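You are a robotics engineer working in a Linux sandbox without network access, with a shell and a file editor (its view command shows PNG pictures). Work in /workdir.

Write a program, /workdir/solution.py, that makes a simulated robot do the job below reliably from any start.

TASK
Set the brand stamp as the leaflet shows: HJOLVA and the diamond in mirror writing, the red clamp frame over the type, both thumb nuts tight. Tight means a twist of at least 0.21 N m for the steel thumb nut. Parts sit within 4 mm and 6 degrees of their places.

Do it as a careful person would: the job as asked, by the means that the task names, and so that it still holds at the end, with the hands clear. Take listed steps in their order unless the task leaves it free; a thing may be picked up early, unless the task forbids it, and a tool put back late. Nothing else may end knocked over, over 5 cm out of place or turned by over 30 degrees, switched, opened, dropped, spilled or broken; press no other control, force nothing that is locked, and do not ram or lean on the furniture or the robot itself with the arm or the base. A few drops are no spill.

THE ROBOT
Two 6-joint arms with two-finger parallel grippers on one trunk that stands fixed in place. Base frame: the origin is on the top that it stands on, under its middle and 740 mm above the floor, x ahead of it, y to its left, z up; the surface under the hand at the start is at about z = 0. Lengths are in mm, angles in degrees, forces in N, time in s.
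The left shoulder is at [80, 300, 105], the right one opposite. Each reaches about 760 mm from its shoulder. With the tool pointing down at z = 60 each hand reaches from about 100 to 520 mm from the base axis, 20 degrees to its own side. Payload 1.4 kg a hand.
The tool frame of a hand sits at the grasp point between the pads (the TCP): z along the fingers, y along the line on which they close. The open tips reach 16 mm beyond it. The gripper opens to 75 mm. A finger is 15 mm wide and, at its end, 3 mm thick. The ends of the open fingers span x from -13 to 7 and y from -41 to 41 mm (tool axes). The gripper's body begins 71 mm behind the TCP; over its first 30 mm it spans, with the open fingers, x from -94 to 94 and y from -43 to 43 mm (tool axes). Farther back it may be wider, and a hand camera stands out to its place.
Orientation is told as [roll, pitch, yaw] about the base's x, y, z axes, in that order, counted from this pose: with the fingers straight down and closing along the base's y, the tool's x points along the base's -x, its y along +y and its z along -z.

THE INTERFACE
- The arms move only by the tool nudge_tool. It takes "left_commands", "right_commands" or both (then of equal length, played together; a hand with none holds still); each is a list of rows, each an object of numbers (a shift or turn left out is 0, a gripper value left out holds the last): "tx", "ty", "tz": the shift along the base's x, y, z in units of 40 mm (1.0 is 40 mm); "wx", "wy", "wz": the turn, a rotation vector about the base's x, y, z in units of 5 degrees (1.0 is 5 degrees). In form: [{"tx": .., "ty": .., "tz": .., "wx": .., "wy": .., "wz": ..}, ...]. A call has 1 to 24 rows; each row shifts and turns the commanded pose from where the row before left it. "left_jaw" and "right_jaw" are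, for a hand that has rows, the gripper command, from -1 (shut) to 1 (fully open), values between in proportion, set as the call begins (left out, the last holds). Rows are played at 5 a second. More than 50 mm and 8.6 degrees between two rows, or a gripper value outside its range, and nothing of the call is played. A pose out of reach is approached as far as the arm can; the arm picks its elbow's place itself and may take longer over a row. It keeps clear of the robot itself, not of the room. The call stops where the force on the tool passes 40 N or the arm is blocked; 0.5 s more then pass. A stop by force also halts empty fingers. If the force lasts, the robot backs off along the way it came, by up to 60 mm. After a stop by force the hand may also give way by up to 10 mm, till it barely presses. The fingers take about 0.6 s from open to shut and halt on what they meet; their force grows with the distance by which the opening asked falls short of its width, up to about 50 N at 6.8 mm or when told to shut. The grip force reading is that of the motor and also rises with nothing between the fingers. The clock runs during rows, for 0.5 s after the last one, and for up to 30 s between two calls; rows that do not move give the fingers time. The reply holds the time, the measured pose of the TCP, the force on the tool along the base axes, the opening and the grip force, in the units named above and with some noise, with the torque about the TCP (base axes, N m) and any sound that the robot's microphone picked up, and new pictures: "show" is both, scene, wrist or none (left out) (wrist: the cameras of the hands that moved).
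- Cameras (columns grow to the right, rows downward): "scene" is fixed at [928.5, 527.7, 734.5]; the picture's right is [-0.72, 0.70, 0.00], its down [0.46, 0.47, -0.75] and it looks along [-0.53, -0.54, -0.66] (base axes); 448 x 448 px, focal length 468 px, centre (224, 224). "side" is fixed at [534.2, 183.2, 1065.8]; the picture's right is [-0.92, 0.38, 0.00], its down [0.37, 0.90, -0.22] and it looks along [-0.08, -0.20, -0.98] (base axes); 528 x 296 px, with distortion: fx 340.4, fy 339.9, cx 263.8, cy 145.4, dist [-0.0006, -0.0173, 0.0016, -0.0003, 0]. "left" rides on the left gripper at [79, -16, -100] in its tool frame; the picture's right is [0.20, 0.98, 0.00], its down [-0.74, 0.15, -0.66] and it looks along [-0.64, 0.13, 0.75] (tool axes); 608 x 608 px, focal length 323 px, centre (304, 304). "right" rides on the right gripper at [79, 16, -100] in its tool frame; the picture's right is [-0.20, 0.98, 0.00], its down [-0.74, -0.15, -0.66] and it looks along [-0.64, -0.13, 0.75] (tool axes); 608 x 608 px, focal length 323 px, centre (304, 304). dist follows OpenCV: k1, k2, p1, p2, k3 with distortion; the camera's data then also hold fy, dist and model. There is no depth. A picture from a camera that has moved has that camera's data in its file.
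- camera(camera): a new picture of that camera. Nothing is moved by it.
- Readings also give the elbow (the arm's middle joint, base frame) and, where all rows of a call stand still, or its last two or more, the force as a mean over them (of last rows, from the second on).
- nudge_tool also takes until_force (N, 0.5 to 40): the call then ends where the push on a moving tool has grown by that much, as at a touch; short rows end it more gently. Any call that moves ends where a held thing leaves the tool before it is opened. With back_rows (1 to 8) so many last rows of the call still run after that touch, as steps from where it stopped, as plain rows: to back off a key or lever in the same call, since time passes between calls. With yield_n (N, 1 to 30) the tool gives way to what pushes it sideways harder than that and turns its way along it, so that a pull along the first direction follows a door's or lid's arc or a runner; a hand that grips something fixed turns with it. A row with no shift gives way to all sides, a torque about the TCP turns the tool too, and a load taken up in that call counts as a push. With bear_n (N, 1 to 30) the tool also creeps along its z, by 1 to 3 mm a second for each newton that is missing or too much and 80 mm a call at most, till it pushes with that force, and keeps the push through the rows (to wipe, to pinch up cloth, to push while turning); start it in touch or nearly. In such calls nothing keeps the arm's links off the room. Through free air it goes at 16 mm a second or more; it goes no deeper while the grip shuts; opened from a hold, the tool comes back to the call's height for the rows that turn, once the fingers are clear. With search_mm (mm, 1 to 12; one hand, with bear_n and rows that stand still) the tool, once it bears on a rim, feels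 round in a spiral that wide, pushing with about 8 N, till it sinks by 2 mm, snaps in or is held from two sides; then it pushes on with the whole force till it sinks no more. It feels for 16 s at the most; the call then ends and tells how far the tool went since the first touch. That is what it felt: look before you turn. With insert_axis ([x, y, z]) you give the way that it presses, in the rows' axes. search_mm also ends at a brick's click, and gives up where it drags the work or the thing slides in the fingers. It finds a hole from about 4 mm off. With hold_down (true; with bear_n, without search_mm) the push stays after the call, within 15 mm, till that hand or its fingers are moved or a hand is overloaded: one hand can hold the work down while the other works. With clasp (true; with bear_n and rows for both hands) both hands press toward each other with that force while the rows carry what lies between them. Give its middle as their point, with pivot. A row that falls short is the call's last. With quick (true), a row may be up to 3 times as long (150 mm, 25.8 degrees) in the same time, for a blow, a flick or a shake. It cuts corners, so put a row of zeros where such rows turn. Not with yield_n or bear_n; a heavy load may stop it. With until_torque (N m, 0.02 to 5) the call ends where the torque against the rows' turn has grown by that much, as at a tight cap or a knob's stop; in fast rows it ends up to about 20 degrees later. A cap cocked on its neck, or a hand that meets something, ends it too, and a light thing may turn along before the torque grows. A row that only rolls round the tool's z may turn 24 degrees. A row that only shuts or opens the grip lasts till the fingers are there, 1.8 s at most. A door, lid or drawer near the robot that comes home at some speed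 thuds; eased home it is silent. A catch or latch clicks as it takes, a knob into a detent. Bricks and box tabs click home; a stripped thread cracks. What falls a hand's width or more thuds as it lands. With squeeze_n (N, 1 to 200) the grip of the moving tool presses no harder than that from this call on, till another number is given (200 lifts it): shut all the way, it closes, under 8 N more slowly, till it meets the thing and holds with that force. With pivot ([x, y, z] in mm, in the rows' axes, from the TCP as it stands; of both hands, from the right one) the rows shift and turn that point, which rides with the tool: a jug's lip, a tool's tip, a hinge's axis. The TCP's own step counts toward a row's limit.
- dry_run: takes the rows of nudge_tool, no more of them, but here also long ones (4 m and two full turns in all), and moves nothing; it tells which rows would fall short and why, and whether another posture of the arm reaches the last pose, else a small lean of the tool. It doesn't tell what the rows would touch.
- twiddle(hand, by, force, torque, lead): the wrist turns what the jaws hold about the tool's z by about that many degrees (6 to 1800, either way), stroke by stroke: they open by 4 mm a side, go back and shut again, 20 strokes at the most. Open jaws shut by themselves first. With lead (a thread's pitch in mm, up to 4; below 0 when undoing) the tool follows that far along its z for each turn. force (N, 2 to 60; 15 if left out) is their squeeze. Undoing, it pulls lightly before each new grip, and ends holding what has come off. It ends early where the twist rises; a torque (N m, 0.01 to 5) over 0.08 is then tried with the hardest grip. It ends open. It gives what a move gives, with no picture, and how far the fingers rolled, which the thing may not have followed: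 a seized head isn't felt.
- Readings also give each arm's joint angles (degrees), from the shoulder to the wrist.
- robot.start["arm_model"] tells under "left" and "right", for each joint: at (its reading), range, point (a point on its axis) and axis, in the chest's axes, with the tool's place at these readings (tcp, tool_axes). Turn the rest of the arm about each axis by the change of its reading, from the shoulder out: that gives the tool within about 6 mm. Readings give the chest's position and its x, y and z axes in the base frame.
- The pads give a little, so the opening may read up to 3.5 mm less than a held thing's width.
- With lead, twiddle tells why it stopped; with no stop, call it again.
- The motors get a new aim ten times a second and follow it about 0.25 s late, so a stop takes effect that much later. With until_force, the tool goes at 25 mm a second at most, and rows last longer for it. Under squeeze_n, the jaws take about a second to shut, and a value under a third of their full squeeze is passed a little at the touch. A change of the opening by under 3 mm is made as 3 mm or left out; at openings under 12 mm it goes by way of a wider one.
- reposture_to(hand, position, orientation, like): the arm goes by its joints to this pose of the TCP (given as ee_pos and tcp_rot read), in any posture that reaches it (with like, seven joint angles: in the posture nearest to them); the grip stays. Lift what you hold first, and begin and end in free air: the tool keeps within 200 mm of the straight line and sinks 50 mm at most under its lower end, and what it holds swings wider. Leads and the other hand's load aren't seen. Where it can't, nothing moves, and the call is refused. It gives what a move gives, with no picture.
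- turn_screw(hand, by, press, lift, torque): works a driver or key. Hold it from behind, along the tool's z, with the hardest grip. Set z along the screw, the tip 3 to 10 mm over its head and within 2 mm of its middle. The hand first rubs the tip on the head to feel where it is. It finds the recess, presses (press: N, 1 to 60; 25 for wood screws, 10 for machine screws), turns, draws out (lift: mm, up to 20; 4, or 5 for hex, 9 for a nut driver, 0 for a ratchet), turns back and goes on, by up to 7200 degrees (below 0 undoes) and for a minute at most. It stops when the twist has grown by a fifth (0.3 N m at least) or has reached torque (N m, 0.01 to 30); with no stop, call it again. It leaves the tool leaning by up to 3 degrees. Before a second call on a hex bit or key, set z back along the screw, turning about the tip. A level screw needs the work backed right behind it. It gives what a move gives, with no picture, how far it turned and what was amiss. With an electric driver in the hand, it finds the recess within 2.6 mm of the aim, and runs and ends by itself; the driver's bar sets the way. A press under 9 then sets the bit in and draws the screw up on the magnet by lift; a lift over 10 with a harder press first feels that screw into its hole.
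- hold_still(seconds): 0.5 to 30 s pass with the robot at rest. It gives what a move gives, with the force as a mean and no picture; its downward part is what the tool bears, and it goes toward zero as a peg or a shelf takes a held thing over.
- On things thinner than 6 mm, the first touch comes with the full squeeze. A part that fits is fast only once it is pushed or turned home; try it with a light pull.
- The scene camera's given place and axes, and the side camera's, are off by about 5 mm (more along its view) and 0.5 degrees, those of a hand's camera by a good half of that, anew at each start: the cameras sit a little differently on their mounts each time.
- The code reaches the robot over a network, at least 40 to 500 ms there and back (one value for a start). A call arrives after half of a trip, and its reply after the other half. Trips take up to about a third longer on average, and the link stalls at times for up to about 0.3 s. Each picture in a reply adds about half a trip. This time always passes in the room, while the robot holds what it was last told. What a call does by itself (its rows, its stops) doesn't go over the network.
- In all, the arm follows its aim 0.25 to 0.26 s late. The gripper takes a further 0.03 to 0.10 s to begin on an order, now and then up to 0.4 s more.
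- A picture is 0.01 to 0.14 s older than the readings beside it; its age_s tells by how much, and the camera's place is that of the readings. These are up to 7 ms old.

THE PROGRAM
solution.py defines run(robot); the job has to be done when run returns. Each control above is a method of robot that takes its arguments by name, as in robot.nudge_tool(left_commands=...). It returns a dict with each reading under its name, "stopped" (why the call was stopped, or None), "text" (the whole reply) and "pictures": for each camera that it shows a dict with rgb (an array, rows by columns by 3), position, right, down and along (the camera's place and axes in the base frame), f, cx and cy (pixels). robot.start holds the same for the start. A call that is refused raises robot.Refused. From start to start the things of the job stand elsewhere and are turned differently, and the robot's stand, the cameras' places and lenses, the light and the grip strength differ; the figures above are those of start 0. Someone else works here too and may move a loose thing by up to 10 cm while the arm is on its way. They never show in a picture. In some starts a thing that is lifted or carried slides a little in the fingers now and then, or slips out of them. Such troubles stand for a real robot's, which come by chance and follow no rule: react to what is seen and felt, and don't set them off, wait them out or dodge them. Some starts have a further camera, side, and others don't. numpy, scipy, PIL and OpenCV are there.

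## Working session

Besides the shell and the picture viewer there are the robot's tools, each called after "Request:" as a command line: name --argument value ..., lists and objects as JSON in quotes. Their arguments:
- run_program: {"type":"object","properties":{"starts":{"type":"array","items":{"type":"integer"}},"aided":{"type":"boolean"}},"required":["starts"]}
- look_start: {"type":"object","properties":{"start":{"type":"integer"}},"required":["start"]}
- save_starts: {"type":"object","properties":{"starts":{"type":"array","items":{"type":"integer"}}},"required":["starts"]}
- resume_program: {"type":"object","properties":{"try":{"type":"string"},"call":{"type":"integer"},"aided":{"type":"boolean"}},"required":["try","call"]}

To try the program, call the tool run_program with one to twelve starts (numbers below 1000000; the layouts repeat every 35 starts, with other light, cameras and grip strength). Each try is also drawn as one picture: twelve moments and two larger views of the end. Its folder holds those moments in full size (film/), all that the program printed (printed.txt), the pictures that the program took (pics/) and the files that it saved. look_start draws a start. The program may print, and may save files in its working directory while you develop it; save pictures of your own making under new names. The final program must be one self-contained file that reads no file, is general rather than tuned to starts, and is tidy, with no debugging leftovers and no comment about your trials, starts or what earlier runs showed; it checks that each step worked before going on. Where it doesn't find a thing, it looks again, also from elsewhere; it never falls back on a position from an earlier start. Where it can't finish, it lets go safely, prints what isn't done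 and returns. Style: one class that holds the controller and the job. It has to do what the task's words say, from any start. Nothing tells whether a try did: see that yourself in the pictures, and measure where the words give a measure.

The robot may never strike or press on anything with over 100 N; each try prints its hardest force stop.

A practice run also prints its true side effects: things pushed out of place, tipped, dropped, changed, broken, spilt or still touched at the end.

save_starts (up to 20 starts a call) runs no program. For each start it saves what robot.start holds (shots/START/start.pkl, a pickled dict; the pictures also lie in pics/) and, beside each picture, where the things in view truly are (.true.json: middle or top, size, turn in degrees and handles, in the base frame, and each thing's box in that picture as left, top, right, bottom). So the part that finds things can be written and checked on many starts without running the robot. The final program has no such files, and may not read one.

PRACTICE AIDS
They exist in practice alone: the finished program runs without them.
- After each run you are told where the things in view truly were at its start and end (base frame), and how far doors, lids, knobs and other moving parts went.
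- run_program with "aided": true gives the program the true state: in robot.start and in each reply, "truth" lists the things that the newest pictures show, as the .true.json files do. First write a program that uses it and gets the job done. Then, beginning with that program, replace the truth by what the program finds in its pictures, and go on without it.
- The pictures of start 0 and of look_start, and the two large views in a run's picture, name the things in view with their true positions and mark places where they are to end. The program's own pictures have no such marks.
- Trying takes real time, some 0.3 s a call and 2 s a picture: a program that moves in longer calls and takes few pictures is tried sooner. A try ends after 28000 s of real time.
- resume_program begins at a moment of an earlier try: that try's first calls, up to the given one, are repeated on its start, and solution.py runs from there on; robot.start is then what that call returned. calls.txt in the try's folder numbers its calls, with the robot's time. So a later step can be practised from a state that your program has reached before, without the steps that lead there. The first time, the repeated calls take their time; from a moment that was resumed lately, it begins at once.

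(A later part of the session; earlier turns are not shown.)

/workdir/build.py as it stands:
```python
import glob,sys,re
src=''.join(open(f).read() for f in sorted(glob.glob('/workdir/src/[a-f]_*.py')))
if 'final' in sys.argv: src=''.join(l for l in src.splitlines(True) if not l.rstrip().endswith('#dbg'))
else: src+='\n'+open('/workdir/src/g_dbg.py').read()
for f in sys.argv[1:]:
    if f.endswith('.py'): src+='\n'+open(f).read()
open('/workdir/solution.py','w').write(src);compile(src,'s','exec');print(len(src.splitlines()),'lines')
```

```bash
cd /workdir && python3 build.py final && cp -r src src_v14 && cp solution.py final_v14.py && grep -c "open(\|pickle\|truth\|dbg\|\.say\|traceback" solution.py; awk 'length>120' solution.py | wc -l
```

```text
2495 lines
0
0
```

Request:
run_program --starts '[1003,2006,3009,4012,5015,6018,7021,8024,9027,10030,11033,12036]' --aided false

```text
start 1003: the program ran to its end; ended at 1628 s after 849 calls; force stops 0; side effects: none; picture: runs/048_start1003/film.png
truly, at the start (base frame, mm): stamp chase middle [470.0, -158.0, 20.0], turned -167.0 degrees; diamond type middle [337.0, -55.0, 18.0], turned 22.0 degrees; letter a type middle [525.0, 104.0, 18.0], turned -49.0 degrees; letter v type middle [711.0, 42.0, 18.0], turned 129.0 degrees; letter l type middle [203.0, -61.0, 18.0], turned 75.0 degrees; letter o type middle [489.0, -44.0, 18.0], turned 166.0 degrees; letter j type middle [208.0, 64.0, 18.0], turned -48.0 degrees; letter h type middle [377.0, 122.0, 18.0], turned 38.0 degrees; clamp frame middle [447.0, 25.0, 5.0], turned -180.0 degrees; steel thumb nut middle [701.0, -141.0, 6.0], turned -57.0 degrees; steel thumb nut middle [244.0, -149.0, 6.0], turned 168.0 degrees; leaflet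 middle [454.0, -353.0, 133.0], turned -177.0 degrees
truly, at the end (base frame, mm): stamp chase middle [470.0, -158.0, 20.0], turned -167.0 degrees; diamond type middle [544.0, -141.0, 28.0], turned 13.0 degrees; letter a type middle [521.0, -146.0, 28.0], turned -167.0 degrees; letter v type middle [494.0, -152.0, 28.0], turned -167.0 degrees; letter l type middle [471.0, -157.0, 28.0], turned -167.0 degrees; letter o type middle [447.0, -163.0, 28.0], turned -167.0 degrees; letter j type middle [423.0, -169.0, 28.0], turned -167.0 degrees; letter h type middle [401.0, -174.0, 28.0], turned 13.0 degrees; clamp frame middle [470.0, -158.0, 23.0], turned -167.0 degrees; steel thumb nut middle [587.0, -131.0, 33.0], turned -56.0 degrees; steel thumb nut middle [353.0, -185.0, 33.0], turned 160.0 degrees; leaflet middle [454.0, -353.0, 133.0], turned -177.0 degrees; trial roll middle [-100.0, -390.0, 49.0], turned 140.0 degrees
Trying again: the fingers did not get hold of the nut 2.
The stamp is set.

start 2006: the program ran to its end; ended at 1251 s after 643 calls; force stops 0; side effects: none; picture: runs/048_start2006/film.png
truly, at the start (base frame, mm): stamp chase middle [412.0, 20.0, 20.0], turned 81.0 degrees; diamond type middle [268.0, -130.0, 18.0], turned -153.0 degrees; letter a type middle [420.0, -251.0, 18.0], turned -48.0 degrees; letter v type middle [388.0, 377.0, 18.0], turned 148.0 degrees; letter l type middle [328.0, -228.0, 18.0], turned -140.0 degrees; letter o type middle [386.0, 252.0, 18.0], turned -37.0 degrees; letter j type middle [198.0, -81.0, 18.0], turned 153.0 degrees; letter h type middle [462.0, 270.0, 18.0], turned -6.0 degrees; clamp frame middle [273.0, 122.0, 5.0], turned -95.0 degrees; steel thumb nut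 middle [172.0, 323.0, 6.0], turned 74.0 degrees; steel thumb nut middle [157.0, 8.0, 6.0], turned 116.0 degrees; leaflet middle [614.0, 17.0, 133.0], turned -86.0 degrees; trial roll middle [690.0, -500.0, 49.0], turned -130.0 degrees
truly, at the end (base frame, mm): stamp chase middle [412.0, 20.0, 20.0], turned 81.0 degrees; diamond type middle [400.0, -55.0, 28.0], turned -99.0 degrees; letter a type middle [403.0, -32.0, 28.0], turned 81.0 degrees; letter v type middle [408.0, -5.0, 28.0], turned 81.0 degrees; letter l type middle [412.0, 19.0, 28.0], turned 81.0 degrees; letter o type middle [416.0, 43.0, 28.0], turned -99.0 degrees; letter j type middle [420.0, 67.0, 28.0], turned 81.0 degrees; letter h type middle [423.0, 89.0, 28.0], turned -99.0 degrees; clamp frame middle [411.0, 20.0, 23.0], turned -99.0 degrees; steel thumb nut middle [432.0, 138.0, 33.0], turned -131.0 degrees; steel thumb nut middle [393.0, -99.0, 33.0], turned 66.0 degrees
The stamp is set.

start 3009: the program ran to its end; ended at 1544 s after 787 calls; force stops 0; side effects: none; picture: runs/048_start3009/film.png
truly, at the start (base frame, mm): stamp chase middle [468.0, -94.0, 20.0], turned -174.0 degrees; diamond type middle [277.0, -245.0, 18.0], turned -9.0 degrees; letter a type middle [137.0, -32.0, 18.0], turned 86.0 degrees; letter v type middle [588.0, -191.0, 18.0], turned -37.0 degrees; letter l type middle [124.0, -116.0, 18.0], turned -98.0 degrees; letter o type middle [676.0, -93.0, 18.0], turned -76.0 degrees; letter j type middle [370.0, 179.0, 18.0], turned 14.0 degrees; letter h type middle [598.0, 107.0, 18.0], turned 135.0 degrees; clamp frame middle [505.0, 24.0, 5.0], turned 176.0 degrees; steel thumb nut middle [466.0, 152.0, 6.0], turned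 122.0 degrees; steel thumb nut middle [242.0, 128.0, 6.0], turned -18.0 degrees; leaflet middle [571.0, -342.0, 133.0], turned -178.0 degrees
truly, at the end (base frame, mm): stamp chase middle [468.0, -94.0, 20.0], turned -174.0 degrees; diamond type middle [543.0, -86.0, 28.0], turned 6.0 degrees; letter a type middle [520.0, -88.0, 28.0], turned -174.0 degrees; letter v type middle [492.0, -91.0, 28.0], turned -174.0 degrees; letter l type middle [469.0, -94.0, 28.0], turned -174.0 degrees; letter o type middle [444.0, -96.0, 28.0], turned 6.0 degrees; letter j type middle [420.0, -99.0, 28.0], turned -174.0 degrees; letter h type middle [397.0, -101.0, 28.0], turned -174.0 degrees; clamp frame middle [467.0, -95.0, 23.0], turned -174.0 degrees; steel thumb nut middle [587.0, -82.0, 33.0], turned 106.0 degrees; steel thumb nut middle [348.0, -106.0, 33.0], turned -54.0 degrees; leaflet middle [571.0, -342.0, 133.0], turned -178.0 degrees; trial roll middle [-100.0, -390.0, 49.0], turned 140.0 degrees
The stamp is set.

start 4012: the program ran to its end; ended at 1564 s after 672 calls; force stops 0; side effects: none; picture: runs/048_start4012/film.png
truly, at the start (base frame, mm): stamp chase middle [367.0, 104.0, 20.0], turned 90.0 degrees; diamond type middle [593.0, -95.0, 18.0], turned -28.0 degrees; letter a type middle [268.0, -54.0, 18.0], turned 131.0 degrees; letter v type middle [196.0, 169.0, 18.0], turned -4.0 degrees; letter l type middle [297.0, -137.0, 18.0], turned 35.0 degrees; letter o type middle [213.0, 356.0, 18.0], turned -95.0 degrees; letter j type middle [460.0, 131.0, 18.0], turned -19.0 degrees; letter h type middle [159.0, 263.0, 18.0], turned -53.0 degrees; clamp frame middle [277.0, 156.0, 5.0], turned -90.0 degrees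; steel thumb nut middle [364.0, 307.0, 6.0], turned -50.0 degrees; steel thumb nut middle [185.0, 25.0, 6.0], turned 117.0 degrees; leaflet middle [652.0, 178.0, 133.0], turned -88.0 degrees; trial roll middle [690.0, -400.0, 49.0], turned -130.0 degrees
truly, at the end (base frame, mm): stamp chase middle [367.0, 104.0, 20.0], turned 90.0 degrees; diamond type middle [367.0, 28.0, 28.0], turned 90.0 degrees; letter a type middle [366.0, 51.0, 28.0], turned 90.0 degrees; letter v type middle [366.0, 79.0, 28.0], turned 90.0 degrees; letter l type middle [366.0, 103.0, 28.0], turned 90.0 degrees; letter o type middle [366.0, 128.0, 28.0], turned 90.0 degrees; letter j type middle [367.0, 152.0, 28.0], turned 90.0 degrees; letter h type middle [366.0, 174.0, 28.0], turned 90.0 degrees; clamp frame middle [366.0, 104.0, 23.0], turned -90.0 degrees; steel thumb nut middle [366.0, 224.0, 33.0], turned -64.0 degrees; steel thumb nut middle [367.0, -16.0, 33.0], turned 137.0 degrees; leaflet middle [652.0, 178.0, 133.0], turned -88.0 degrees
The stamp is set.

start 5015: the program ran to its end; ended at 1737 s after 779 calls; force stops 0; side effects: none; picture: runs/048_start5015/film.png
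truly, at the start (base frame, mm): stamp chase middle [306.0, 83.0, 20.0], turned -10.0 degrees; diamond type middle [609.0, 161.0, 18.0], turned -134.0 degrees; letter a type middle [491.0, 114.0, 18.0], turned -154.0 degrees; letter v type middle [123.0, -9.0, 18.0], turned 56.0 degrees; letter l type middle [662.0, 88.0, 18.0], turned -136.0 degrees; letter o type middle [406.0, -121.0, 18.0], turned 29.0 degrees; letter j type middle [467.0, 197.0, 18.0], turned -175.0 degrees; letter h type middle [113.0, 86.0, 18.0], turned -18.0 degrees; clamp frame middle [376.0, -34.0, 5.0], turned -1.0 degrees; steel thumb nut middle [297.0, 187.0, 6.0], turned -18.0 degrees; steel thumb nut middle [461.0, -179.0, 6.0], turned -131.0 degrees; leaflet middle [478.0, 340.0, 133.0], turned -4.0 degrees
truly, at the end (base frame, mm): stamp chase middle [306.0, 82.0, 20.0], turned -10.0 degrees; diamond type middle [231.0, 96.0, 28.0], turned -10.0 degrees; letter a type middle [254.0, 92.0, 28.0], turned -10.0 degrees; letter v type middle [281.0, 87.0, 28.0], turned -10.0 degrees; letter l type middle [304.0, 83.0, 28.0], turned -10.0 degrees; letter o type middle [329.0, 79.0, 28.0], turned 170.0 degrees; letter j type middle [353.0, 74.0, 28.0], turned -10.0 degrees; letter h type middle [375.0, 71.0, 28.0], turned -10.0 degrees; clamp frame middle [305.0, 83.0, 23.0], turned -10.0 degrees; steel thumb nut middle [187.0, 103.0, 33.0], turned -59.0 degrees; steel thumb nut middle [424.0, 62.0, 33.0], turned -119.0 degrees; leaflet middle [478.0, 340.0, 133.0], turned -4.0 degrees
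Trying again: the O was not seen under the hand.
Trying again: the left arm was stopped: stopped in row 9 (left hand): the held thing left the tool; the commanded pose is now the measured one.
The stamp is set.

start 6018: the program ran to its end; ended at 1314 s after 621 calls; force stops 0; side effects: none; picture: runs/048_start6018/film.png
truly, at the start (base frame, mm): stamp chase middle [371.0, 27.0, 20.0], turned -92.0 degrees; diamond type middle [311.0, -310.0, 18.0], turned -140.0 degrees; letter a type middle [149.0, -66.0, 18.0], turned 177.0 degrees; letter v type middle [469.0, 112.0, 18.0], turned 41.0 degrees; letter l type middle [466.0, -109.0, 18.0], turned -76.0 degrees; letter o type middle [381.0, 226.0, 18.0], turned -75.0 degrees; letter j type middle [207.0, -123.0, 18.0], turned 168.0 degrees; letter h type middle [467.0, 267.0, 18.0], turned -138.0 degrees; clamp frame middle [232.0, 119.0, 5.0], turned -95.0 degrees; steel thumb nut middle [420.0, 322.0, 6.0], turned -82.0 degrees; steel thumb nut middle [280.0, -124.0, 6.0], turned 41.0 degrees; leaflet middle [624.0, 47.0, 133.0], turned -85.0 degrees; trial roll middle [690.0, -500.0, 49.0], turned -130.0 degrees
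truly, at the end (base frame, mm): stamp chase middle [371.0, 27.0, 20.0], turned -92.0 degrees; diamond type middle [373.0, 103.0, 28.0], turned -92.0 degrees; letter a type middle [372.0, 79.0, 28.0], turned -92.0 degrees; letter v type middle [371.0, 52.0, 28.0], turned -92.0 degrees; letter l type middle [370.0, 28.0, 28.0], turned -92.0 degrees; letter o type middle [369.0, 3.0, 28.0], turned -92.0 degrees; letter j type middle [369.0, -21.0, 28.0], turned -92.0 degrees; letter h type middle [368.0, -44.0, 28.0], turned 88.0 degrees; clamp frame middle [370.0, 27.0, 23.0], turned -92.0 degrees; steel thumb nut middle [375.0, 147.0, 33.0], turned -119.0 degrees; steel thumb nut middle [366.0, -93.0, 33.0], turned 20.0 degrees
The stamp is set.

start 7021: the program ran to its end; ended at 1540 s after 684 calls; force stops 0; side effects: none; picture: runs/048_start7021/film.png
truly, at the start (base frame, mm): stamp chase middle [386.0, 114.0, 20.0], turned 89.0 degrees; diamond type middle [482.0, -33.0, 18.0], turned -142.0 degrees; letter a type middle [407.0, -101.0, 18.0], turned -54.0 degrees; letter v type middle [251.0, 335.0, 18.0], turned -22.0 degrees; letter l type middle [380.0, -160.0, 18.0], turned -52.0 degrees; letter o type middle [436.0, 434.0, 18.0], turned 148.0 degrees; letter j type middle [227.0, -189.0, 18.0], turned -8.0 degrees; letter h type middle [328.0, 425.0, 18.0], turned -133.0 degrees; clamp frame middle [181.0, 92.0, 5.0], turned -107.0 degrees; steel thumb nut middle [456.0, 367.0, 6.0], turned -156.0 degrees; steel thumb nut middle [297.0, 99.0, 6.0], turned -140.0 degrees; leaflet middle [636.0, 115.0, 133.0], turned -88.0 degrees; trial roll middle [690.0, -450.0, 49.0], turned -130.0 degrees
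truly, at the end (base frame, mm): stamp chase middle [386.0, 114.0, 20.0], turned 89.0 degrees; diamond type middle [384.0, 38.0, 28.0], turned -91.0 degrees; letter a type middle [384.0, 61.0, 28.0], turned 89.0 degrees; letter v type middle [385.0, 89.0, 28.0], turned 89.0 degrees; letter l type middle [386.0, 113.0, 28.0], turned 89.0 degrees; letter o type middle [386.0, 138.0, 28.0], turned 89.0 degrees; letter j type middle [387.0, 162.0, 28.0], turned 89.0 degrees; letter h type middle [387.0, 184.0, 28.0], turned 89.0 degrees; clamp frame middle [385.0, 114.0, 23.0], turned -91.0 degrees; steel thumb nut middle [389.0, 234.0, 33.0], turned 167.0 degrees; steel thumb nut middle [383.0, -6.0, 33.0], turned -143.0 degrees; leaflet middle [636.0, 115.0, 133.0], turned -88.0 degrees
Trying again: the left arm was stopped: stopped in row 6 (left hand): the held thing left the tool; the commanded pose is now the measured one.
The stamp is set.

start 8024: the program ran to its end; ended at 1495 s after 738 calls; force stops 0; side effects: none; picture: runs/048_start8024/film.png
truly, at the start (base frame, mm): stamp chase middle [387.0, 56.0, 20.0], turned 89.0 degrees; diamond type middle [173.0, -14.0, 18.0], turned 66.0 degrees; letter a type middle [301.0, -131.0, 18.0], turned -129.0 degrees; letter v type middle [321.0, 408.0, 18.0], turned 102.0 degrees; letter l type middle [463.0, -101.0, 18.0], turned 73.0 degrees; letter o type middle [479.0, 7.0, 18.0], turned -153.0 degrees; letter j type middle [174.0, -120.0, 18.0], turned -47.0 degrees; letter h type middle [497.0, 156.0, 18.0], turned 72.0 degrees; clamp frame middle [190.0, 224.0, 5.0], turned 91.0 degrees; steel thumb nut middle [300.0, 66.0, 6.0], turned 53.0 degrees; steel thumb nut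 middle [493.0, -185.0, 6.0], turned 107.0 degrees; leaflet middle [649.0, 97.0, 133.0], turned -92.0 degrees; trial roll middle [690.0, -500.0, 49.0], turned -130.0 degrees
truly, at the end (base frame, mm): stamp chase middle [387.0, 56.0, 20.0], turned 89.0 degrees; diamond type middle [386.0, -21.0, 28.0], turned 89.0 degrees; letter a type middle [386.0, 3.0, 28.0], turned 89.0 degrees; letter v type middle [386.0, 30.0, 28.0], turned 89.0 degrees; letter l type middle [386.0, 54.0, 28.0], turned 89.0 degrees; letter o type middle [387.0, 79.0, 28.0], turned -91.0 degrees; letter j type middle [387.0, 103.0, 28.0], turned 89.0 degrees; letter h type middle [387.0, 127.0, 28.0], turned 88.0 degrees; clamp frame middle [386.0, 55.0, 23.0], turned 89.0 degrees; steel thumb nut middle [388.0, 176.0, 33.0], turned 56.0 degrees; steel thumb nut middle [386.0, -64.0, 33.0], turned 111.0 degrees; leaflet middle [649.0, 97.0, 133.0], turned -92.0 degrees
Trying again: the right arm was stopped: stopped in row 1 (right hand): the held thing left the tool; the commanded pose is now the measured one.
The stamp is set.

start 9027: the program ran to its end; ended at 1806 s after 930 calls; force stops 0; side effects: none; picture: runs/048_start9027/film.png
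truly, at the start (base frame, mm): stamp chase middle [404.0, -84.0, 20.0], turned -169.0 degrees; diamond type middle [181.0, -223.0, 18.0], turned -41.0 degrees; letter a type middle [322.0, -198.0, 18.0], turned 38.0 degrees; letter v type middle [535.0, 208.0, 18.0], turned -173.0 degrees; letter l type middle [472.0, 147.0, 18.0], turned -37.0 degrees; letter o type middle [748.0, -2.0, 18.0], turned 2.0 degrees; letter j type middle [197.0, -144.0, 18.0], turned -103.0 degrees; letter h type middle [644.0, -176.0, 18.0], turned 122.0 degrees; clamp frame middle [452.0, 30.0, 5.0], turned 180.0 degrees; steel thumb nut middle [799.0, 131.0, 6.0], turned 37.0 degrees; steel thumb nut middle [222.0, 158.0, 6.0], turned -15.0 degrees; leaflet middle [455.0, -356.0, 133.0], turned -178.0 degrees
truly, at the end (base frame, mm): stamp chase middle [404.0, -84.0, 20.0], turned -169.0 degrees; diamond type middle [479.0, -69.0, 28.0], turned 11.0 degrees; letter a type middle [456.0, -74.0, 28.0], turned -169.0 degrees; letter v type middle [429.0, -79.0, 28.0], turned -169.0 degrees; letter l type middle [405.0, -84.0, 28.0], turned -169.0 degrees; letter o type middle [381.0, -89.0, 28.0], turned 11.0 degrees; letter j type middle [357.0, -93.0, 28.0], turned -169.0 degrees; letter h type middle [334.0, -98.0, 28.0], turned -169.0 degrees; clamp frame middle [405.0, -84.0, 23.0], turned -169.0 degrees; steel thumb nut middle [522.0, -61.0, 33.0], turned 40.0 degrees; steel thumb nut middle [286.0, -108.0, 33.0], turned 172.0 degrees; leaflet middle [455.0, -356.0, 133.0], turned -178.0 degrees; trial roll middle [-100.0, -390.0, 49.0], turned 140.0 degrees
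Trying again: the frame was not seen under the hand.
The stamp is set.

start 10030: the program ran to its end; ended at 1373 s after 696 calls; force stops 0; side effects: none; picture: runs/048_start10030/film.png
truly, at the start (base frame, mm): stamp chase middle [390.0, 14.0, 20.0], turned -86.0 degrees; diamond type middle [478.0, 16.0, 18.0], turned 37.0 degrees; letter a type middle [313.0, -232.0, 18.0], turned 53.0 degrees; letter v type middle [399.0, 394.0, 18.0], turned -70.0 degrees; letter l type middle [195.0, -160.0, 18.0], turned -29.0 degrees; letter o type middle [341.0, 333.0, 18.0], turned 31.0 degrees; letter j type middle [305.0, -150.0, 18.0], turned 158.0 degrees; letter h type middle [431.0, 214.0, 18.0], turned 131.0 degrees; clamp frame middle [247.0, 226.0, 5.0], turned -175.0 degrees; steel thumb nut middle [471.0, 102.0, 6.0], turned -83.0 degrees; steel thumb nut middle [390.0, -238.0, 6.0], turned -25.0 degrees; leaflet middle [638.0, 41.0, 133.0], turned -85.0 degrees; trial roll middle [690.0, -500.0, 49.0], turned -130.0 degrees
truly, at the end (base frame, mm): stamp chase middle [390.0, 14.0, 20.0], turned -86.0 degrees; diamond type middle [384.0, 90.0, 28.0], turned 94.0 degrees; letter a type middle [386.0, 66.0, 28.0], turned -86.0 degrees; letter v type middle [388.0, 39.0, 28.0], turned -86.0 degrees; letter l type middle [389.0, 15.0, 28.0], turned -86.0 degrees; letter o type middle [391.0, -10.0, 28.0], turned -86.0 degrees; letter j type middle [392.0, -34.0, 28.0], turned -86.0 degrees; letter h type middle [394.0, -57.0, 28.0], turned 94.0 degrees; clamp frame middle [389.0, 13.0, 23.0], turned 94.0 degrees; steel thumb nut middle [382.0, 133.0, 33.0], turned -97.0 degrees; steel thumb nut middle [397.0, -106.0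, 33.0], turned -3.0 degrees
The stamp is set.

start 11033: the program ran to its end; ended at 1411 s after 609 calls; force stops 0; side effects: none; picture: runs/048_start11033/film.png
truly, at the start (base frame, mm): stamp chase middle [170.0, 29.0, 20.0], turned -110.0 degrees; diamond type middle [311.0, -224.0, 18.0], turned 126.0 degrees; letter a type middle [498.0, -282.0, 18.0], turned 153.0 degrees; letter v type middle [279.0, 365.0, 18.0], turned -102.0 degrees; letter l type middle [400.0, -141.0, 18.0], turned 47.0 degrees; letter o type middle [168.0, 391.0, 18.0], turned -48.0 degrees; letter j type middle [373.0, -218.0, 18.0], turned 118.0 degrees; letter h type middle [341.0, 220.0, 18.0], turned 59.0 degrees; clamp frame middle [362.0, 42.0, 5.0], turned -72.0 degrees; steel thumb nut middle [371.0, 362.0, 6.0], turned -112.0 degrees; steel thumb nut middle [180.0, -241.0, 6.0], turned 77.0 degrees; leaflet middle [638.0, 96.0, 133.0], turned -85.0 degrees; trial roll middle [690.0, -500.0, 49.0], turned -130.0 degrees
truly, at the end (base frame, mm): stamp chase middle [171.0, 29.0, 20.0], turned -110.0 degrees; diamond type middle [196.0, 101.0, 28.0], turned -110.0 degrees; letter a type middle [188.0, 79.0, 28.0], turned -110.0 degrees; letter v type middle [179.0, 53.0, 28.0], turned -110.0 degrees; letter l type middle [171.0, 31.0, 28.0], turned -110.0 degrees; letter j type middle [155.0, -16.0, 28.0], turned -110.0 degrees; letter h type middle [147.0, -37.0, 28.0], turned -110.0 degrees; clamp frame middle [170.0, 29.0, 23.0], turned -110.0 degrees; steel thumb nut middle [211.0, 142.0, 33.0], turned 171.0 degrees; steel thumb nut middle [130.0, -84.0, 33.0], turned 42.0 degrees; leaflet middle [638.0, 96.0, 133.0], turned -85.0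 degrees
The stamp is set.

start 12036: the program ran to its end; ended at 1525 s after 711 calls; force stops 0; side effects: none; picture: runs/048_start12036/film.png
truly, at the start (base frame, mm): stamp chase middle [406.0, 71.0, 20.0], turned -90.0 degrees; diamond type middle [348.0, -362.0, 18.0], turned 49.0 degrees; letter a type middle [529.0, -185.0, 18.0], turned -59.0 degrees; letter v type middle [314.0, 296.0, 18.0], turned 131.0 degrees; letter l type middle [236.0, -135.0, 18.0], turned 28.0 degrees; letter o type middle [151.0, 192.0, 18.0], turned -84.0 degrees; letter j type middle [170.0, -217.0, 18.0], turned -9.0 degrees; letter h type middle [492.0, 196.0, 18.0], turned 133.0 degrees; clamp frame middle [276.0, 44.0, 5.0], turned -101.0 degrees; steel thumb nut middle [170.0, 54.0, 6.0], turned 163.0 degrees; steel thumb nut middle [138.0, -134.0, 6.0], turned -58.0 degrees; leaflet middle [640.0, 75.0, 133.0], turned -91.0 degrees; trial roll middle [690.0, -500.0, 49.0], turned -130.0 degrees
truly, at the end (base frame, mm): stamp chase middle [406.0, 71.0, 20.0], turned -90.0 degrees; diamond type middle [406.0, 148.0, 28.0], turned 90.0 degrees; letter a type middle [406.0, 124.0, 28.0], turned -90.0 degrees; letter v type middle [406.0, 97.0, 28.0], turned -90.0 degrees; letter l type middle [406.0, 73.0, 28.0], turned -90.0 degrees; letter o type middle [406.0, 48.0, 28.0], turned -90.0 degrees; letter j type middle [406.0, 24.0, 28.0], turned -90.0 degrees; letter h type middle [406.0, 1.0, 28.0], turned 90.0 degrees; clamp frame middle [406.0, 71.0, 23.0], turned -90.0 degrees; steel thumb nut middle [407.0, 191.0, 33.0], turned -135.0 degrees; steel thumb nut middle [406.0, -49.0, 33.0], turned 36.0 degrees
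Trying again: the fingers did not get hold of the nut 2.
The stamp is set.
```

```bash
cd /workdir && cmp solution.py final_v14.py && echo same && ls runs | tail -15 && ls runs/048_start11033 runs/048_start11033/film && ls runs/048_start11033/pics | tail -12 && cat runs/048_start11033/printed.txt
```

```text
same
045_start245
046_start238
047_start238
048_start1003
048_start10030
048_start11033
048_start12036
048_start2006
048_start3009
048_start4012
048_start5015
048_start6018
048_start7021
048_start8024
048_start9027
runs/048_start11033:
calls.txt
film
film.png
pics
printed.txt
solution.py

runs/048_start11033/film:
00_0s.png
01_40s.png
02_103s.png
03_148s.png
04_234s.png
05_325s.png
06_508s.png
07_701s.png
08_870s.png
09_1018s.png
10_1260s.png
11_1411s.png
515_right.json
515_right.png
518_right.json
518_right.png
525_right.json
525_right.png
549_right.json
549_right.png
554_right.json
554_right.png
665_right.json
665_right.png
The stamp is set.
```

View /workdir/runs/048_start11033/film.png

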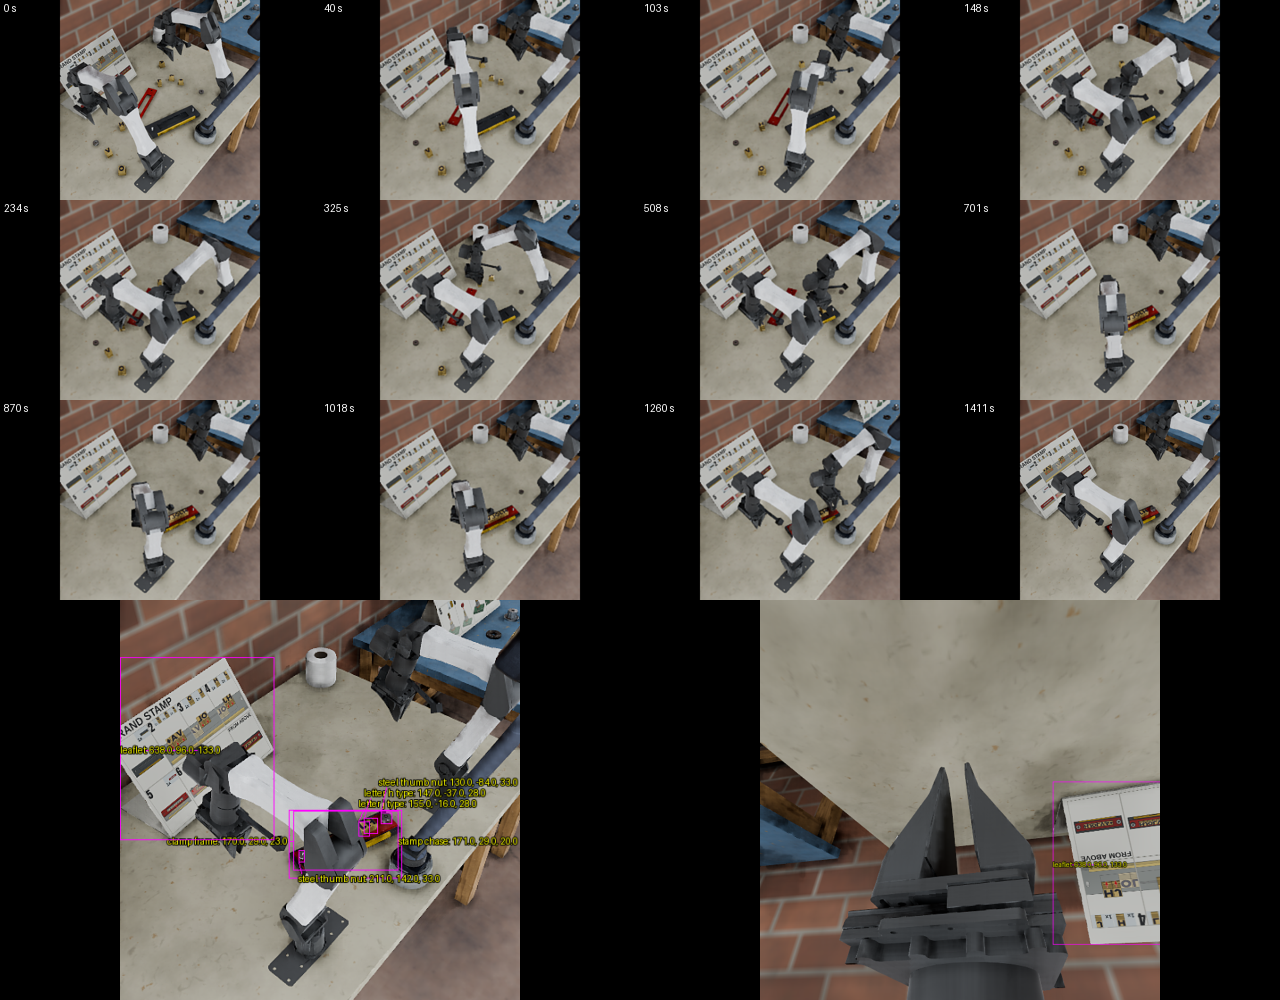

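View /workdir/runs/048_start11033/pics/665_right.png

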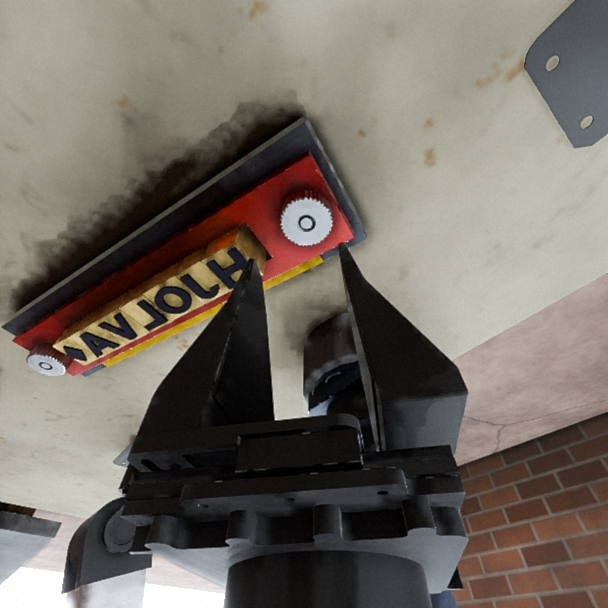

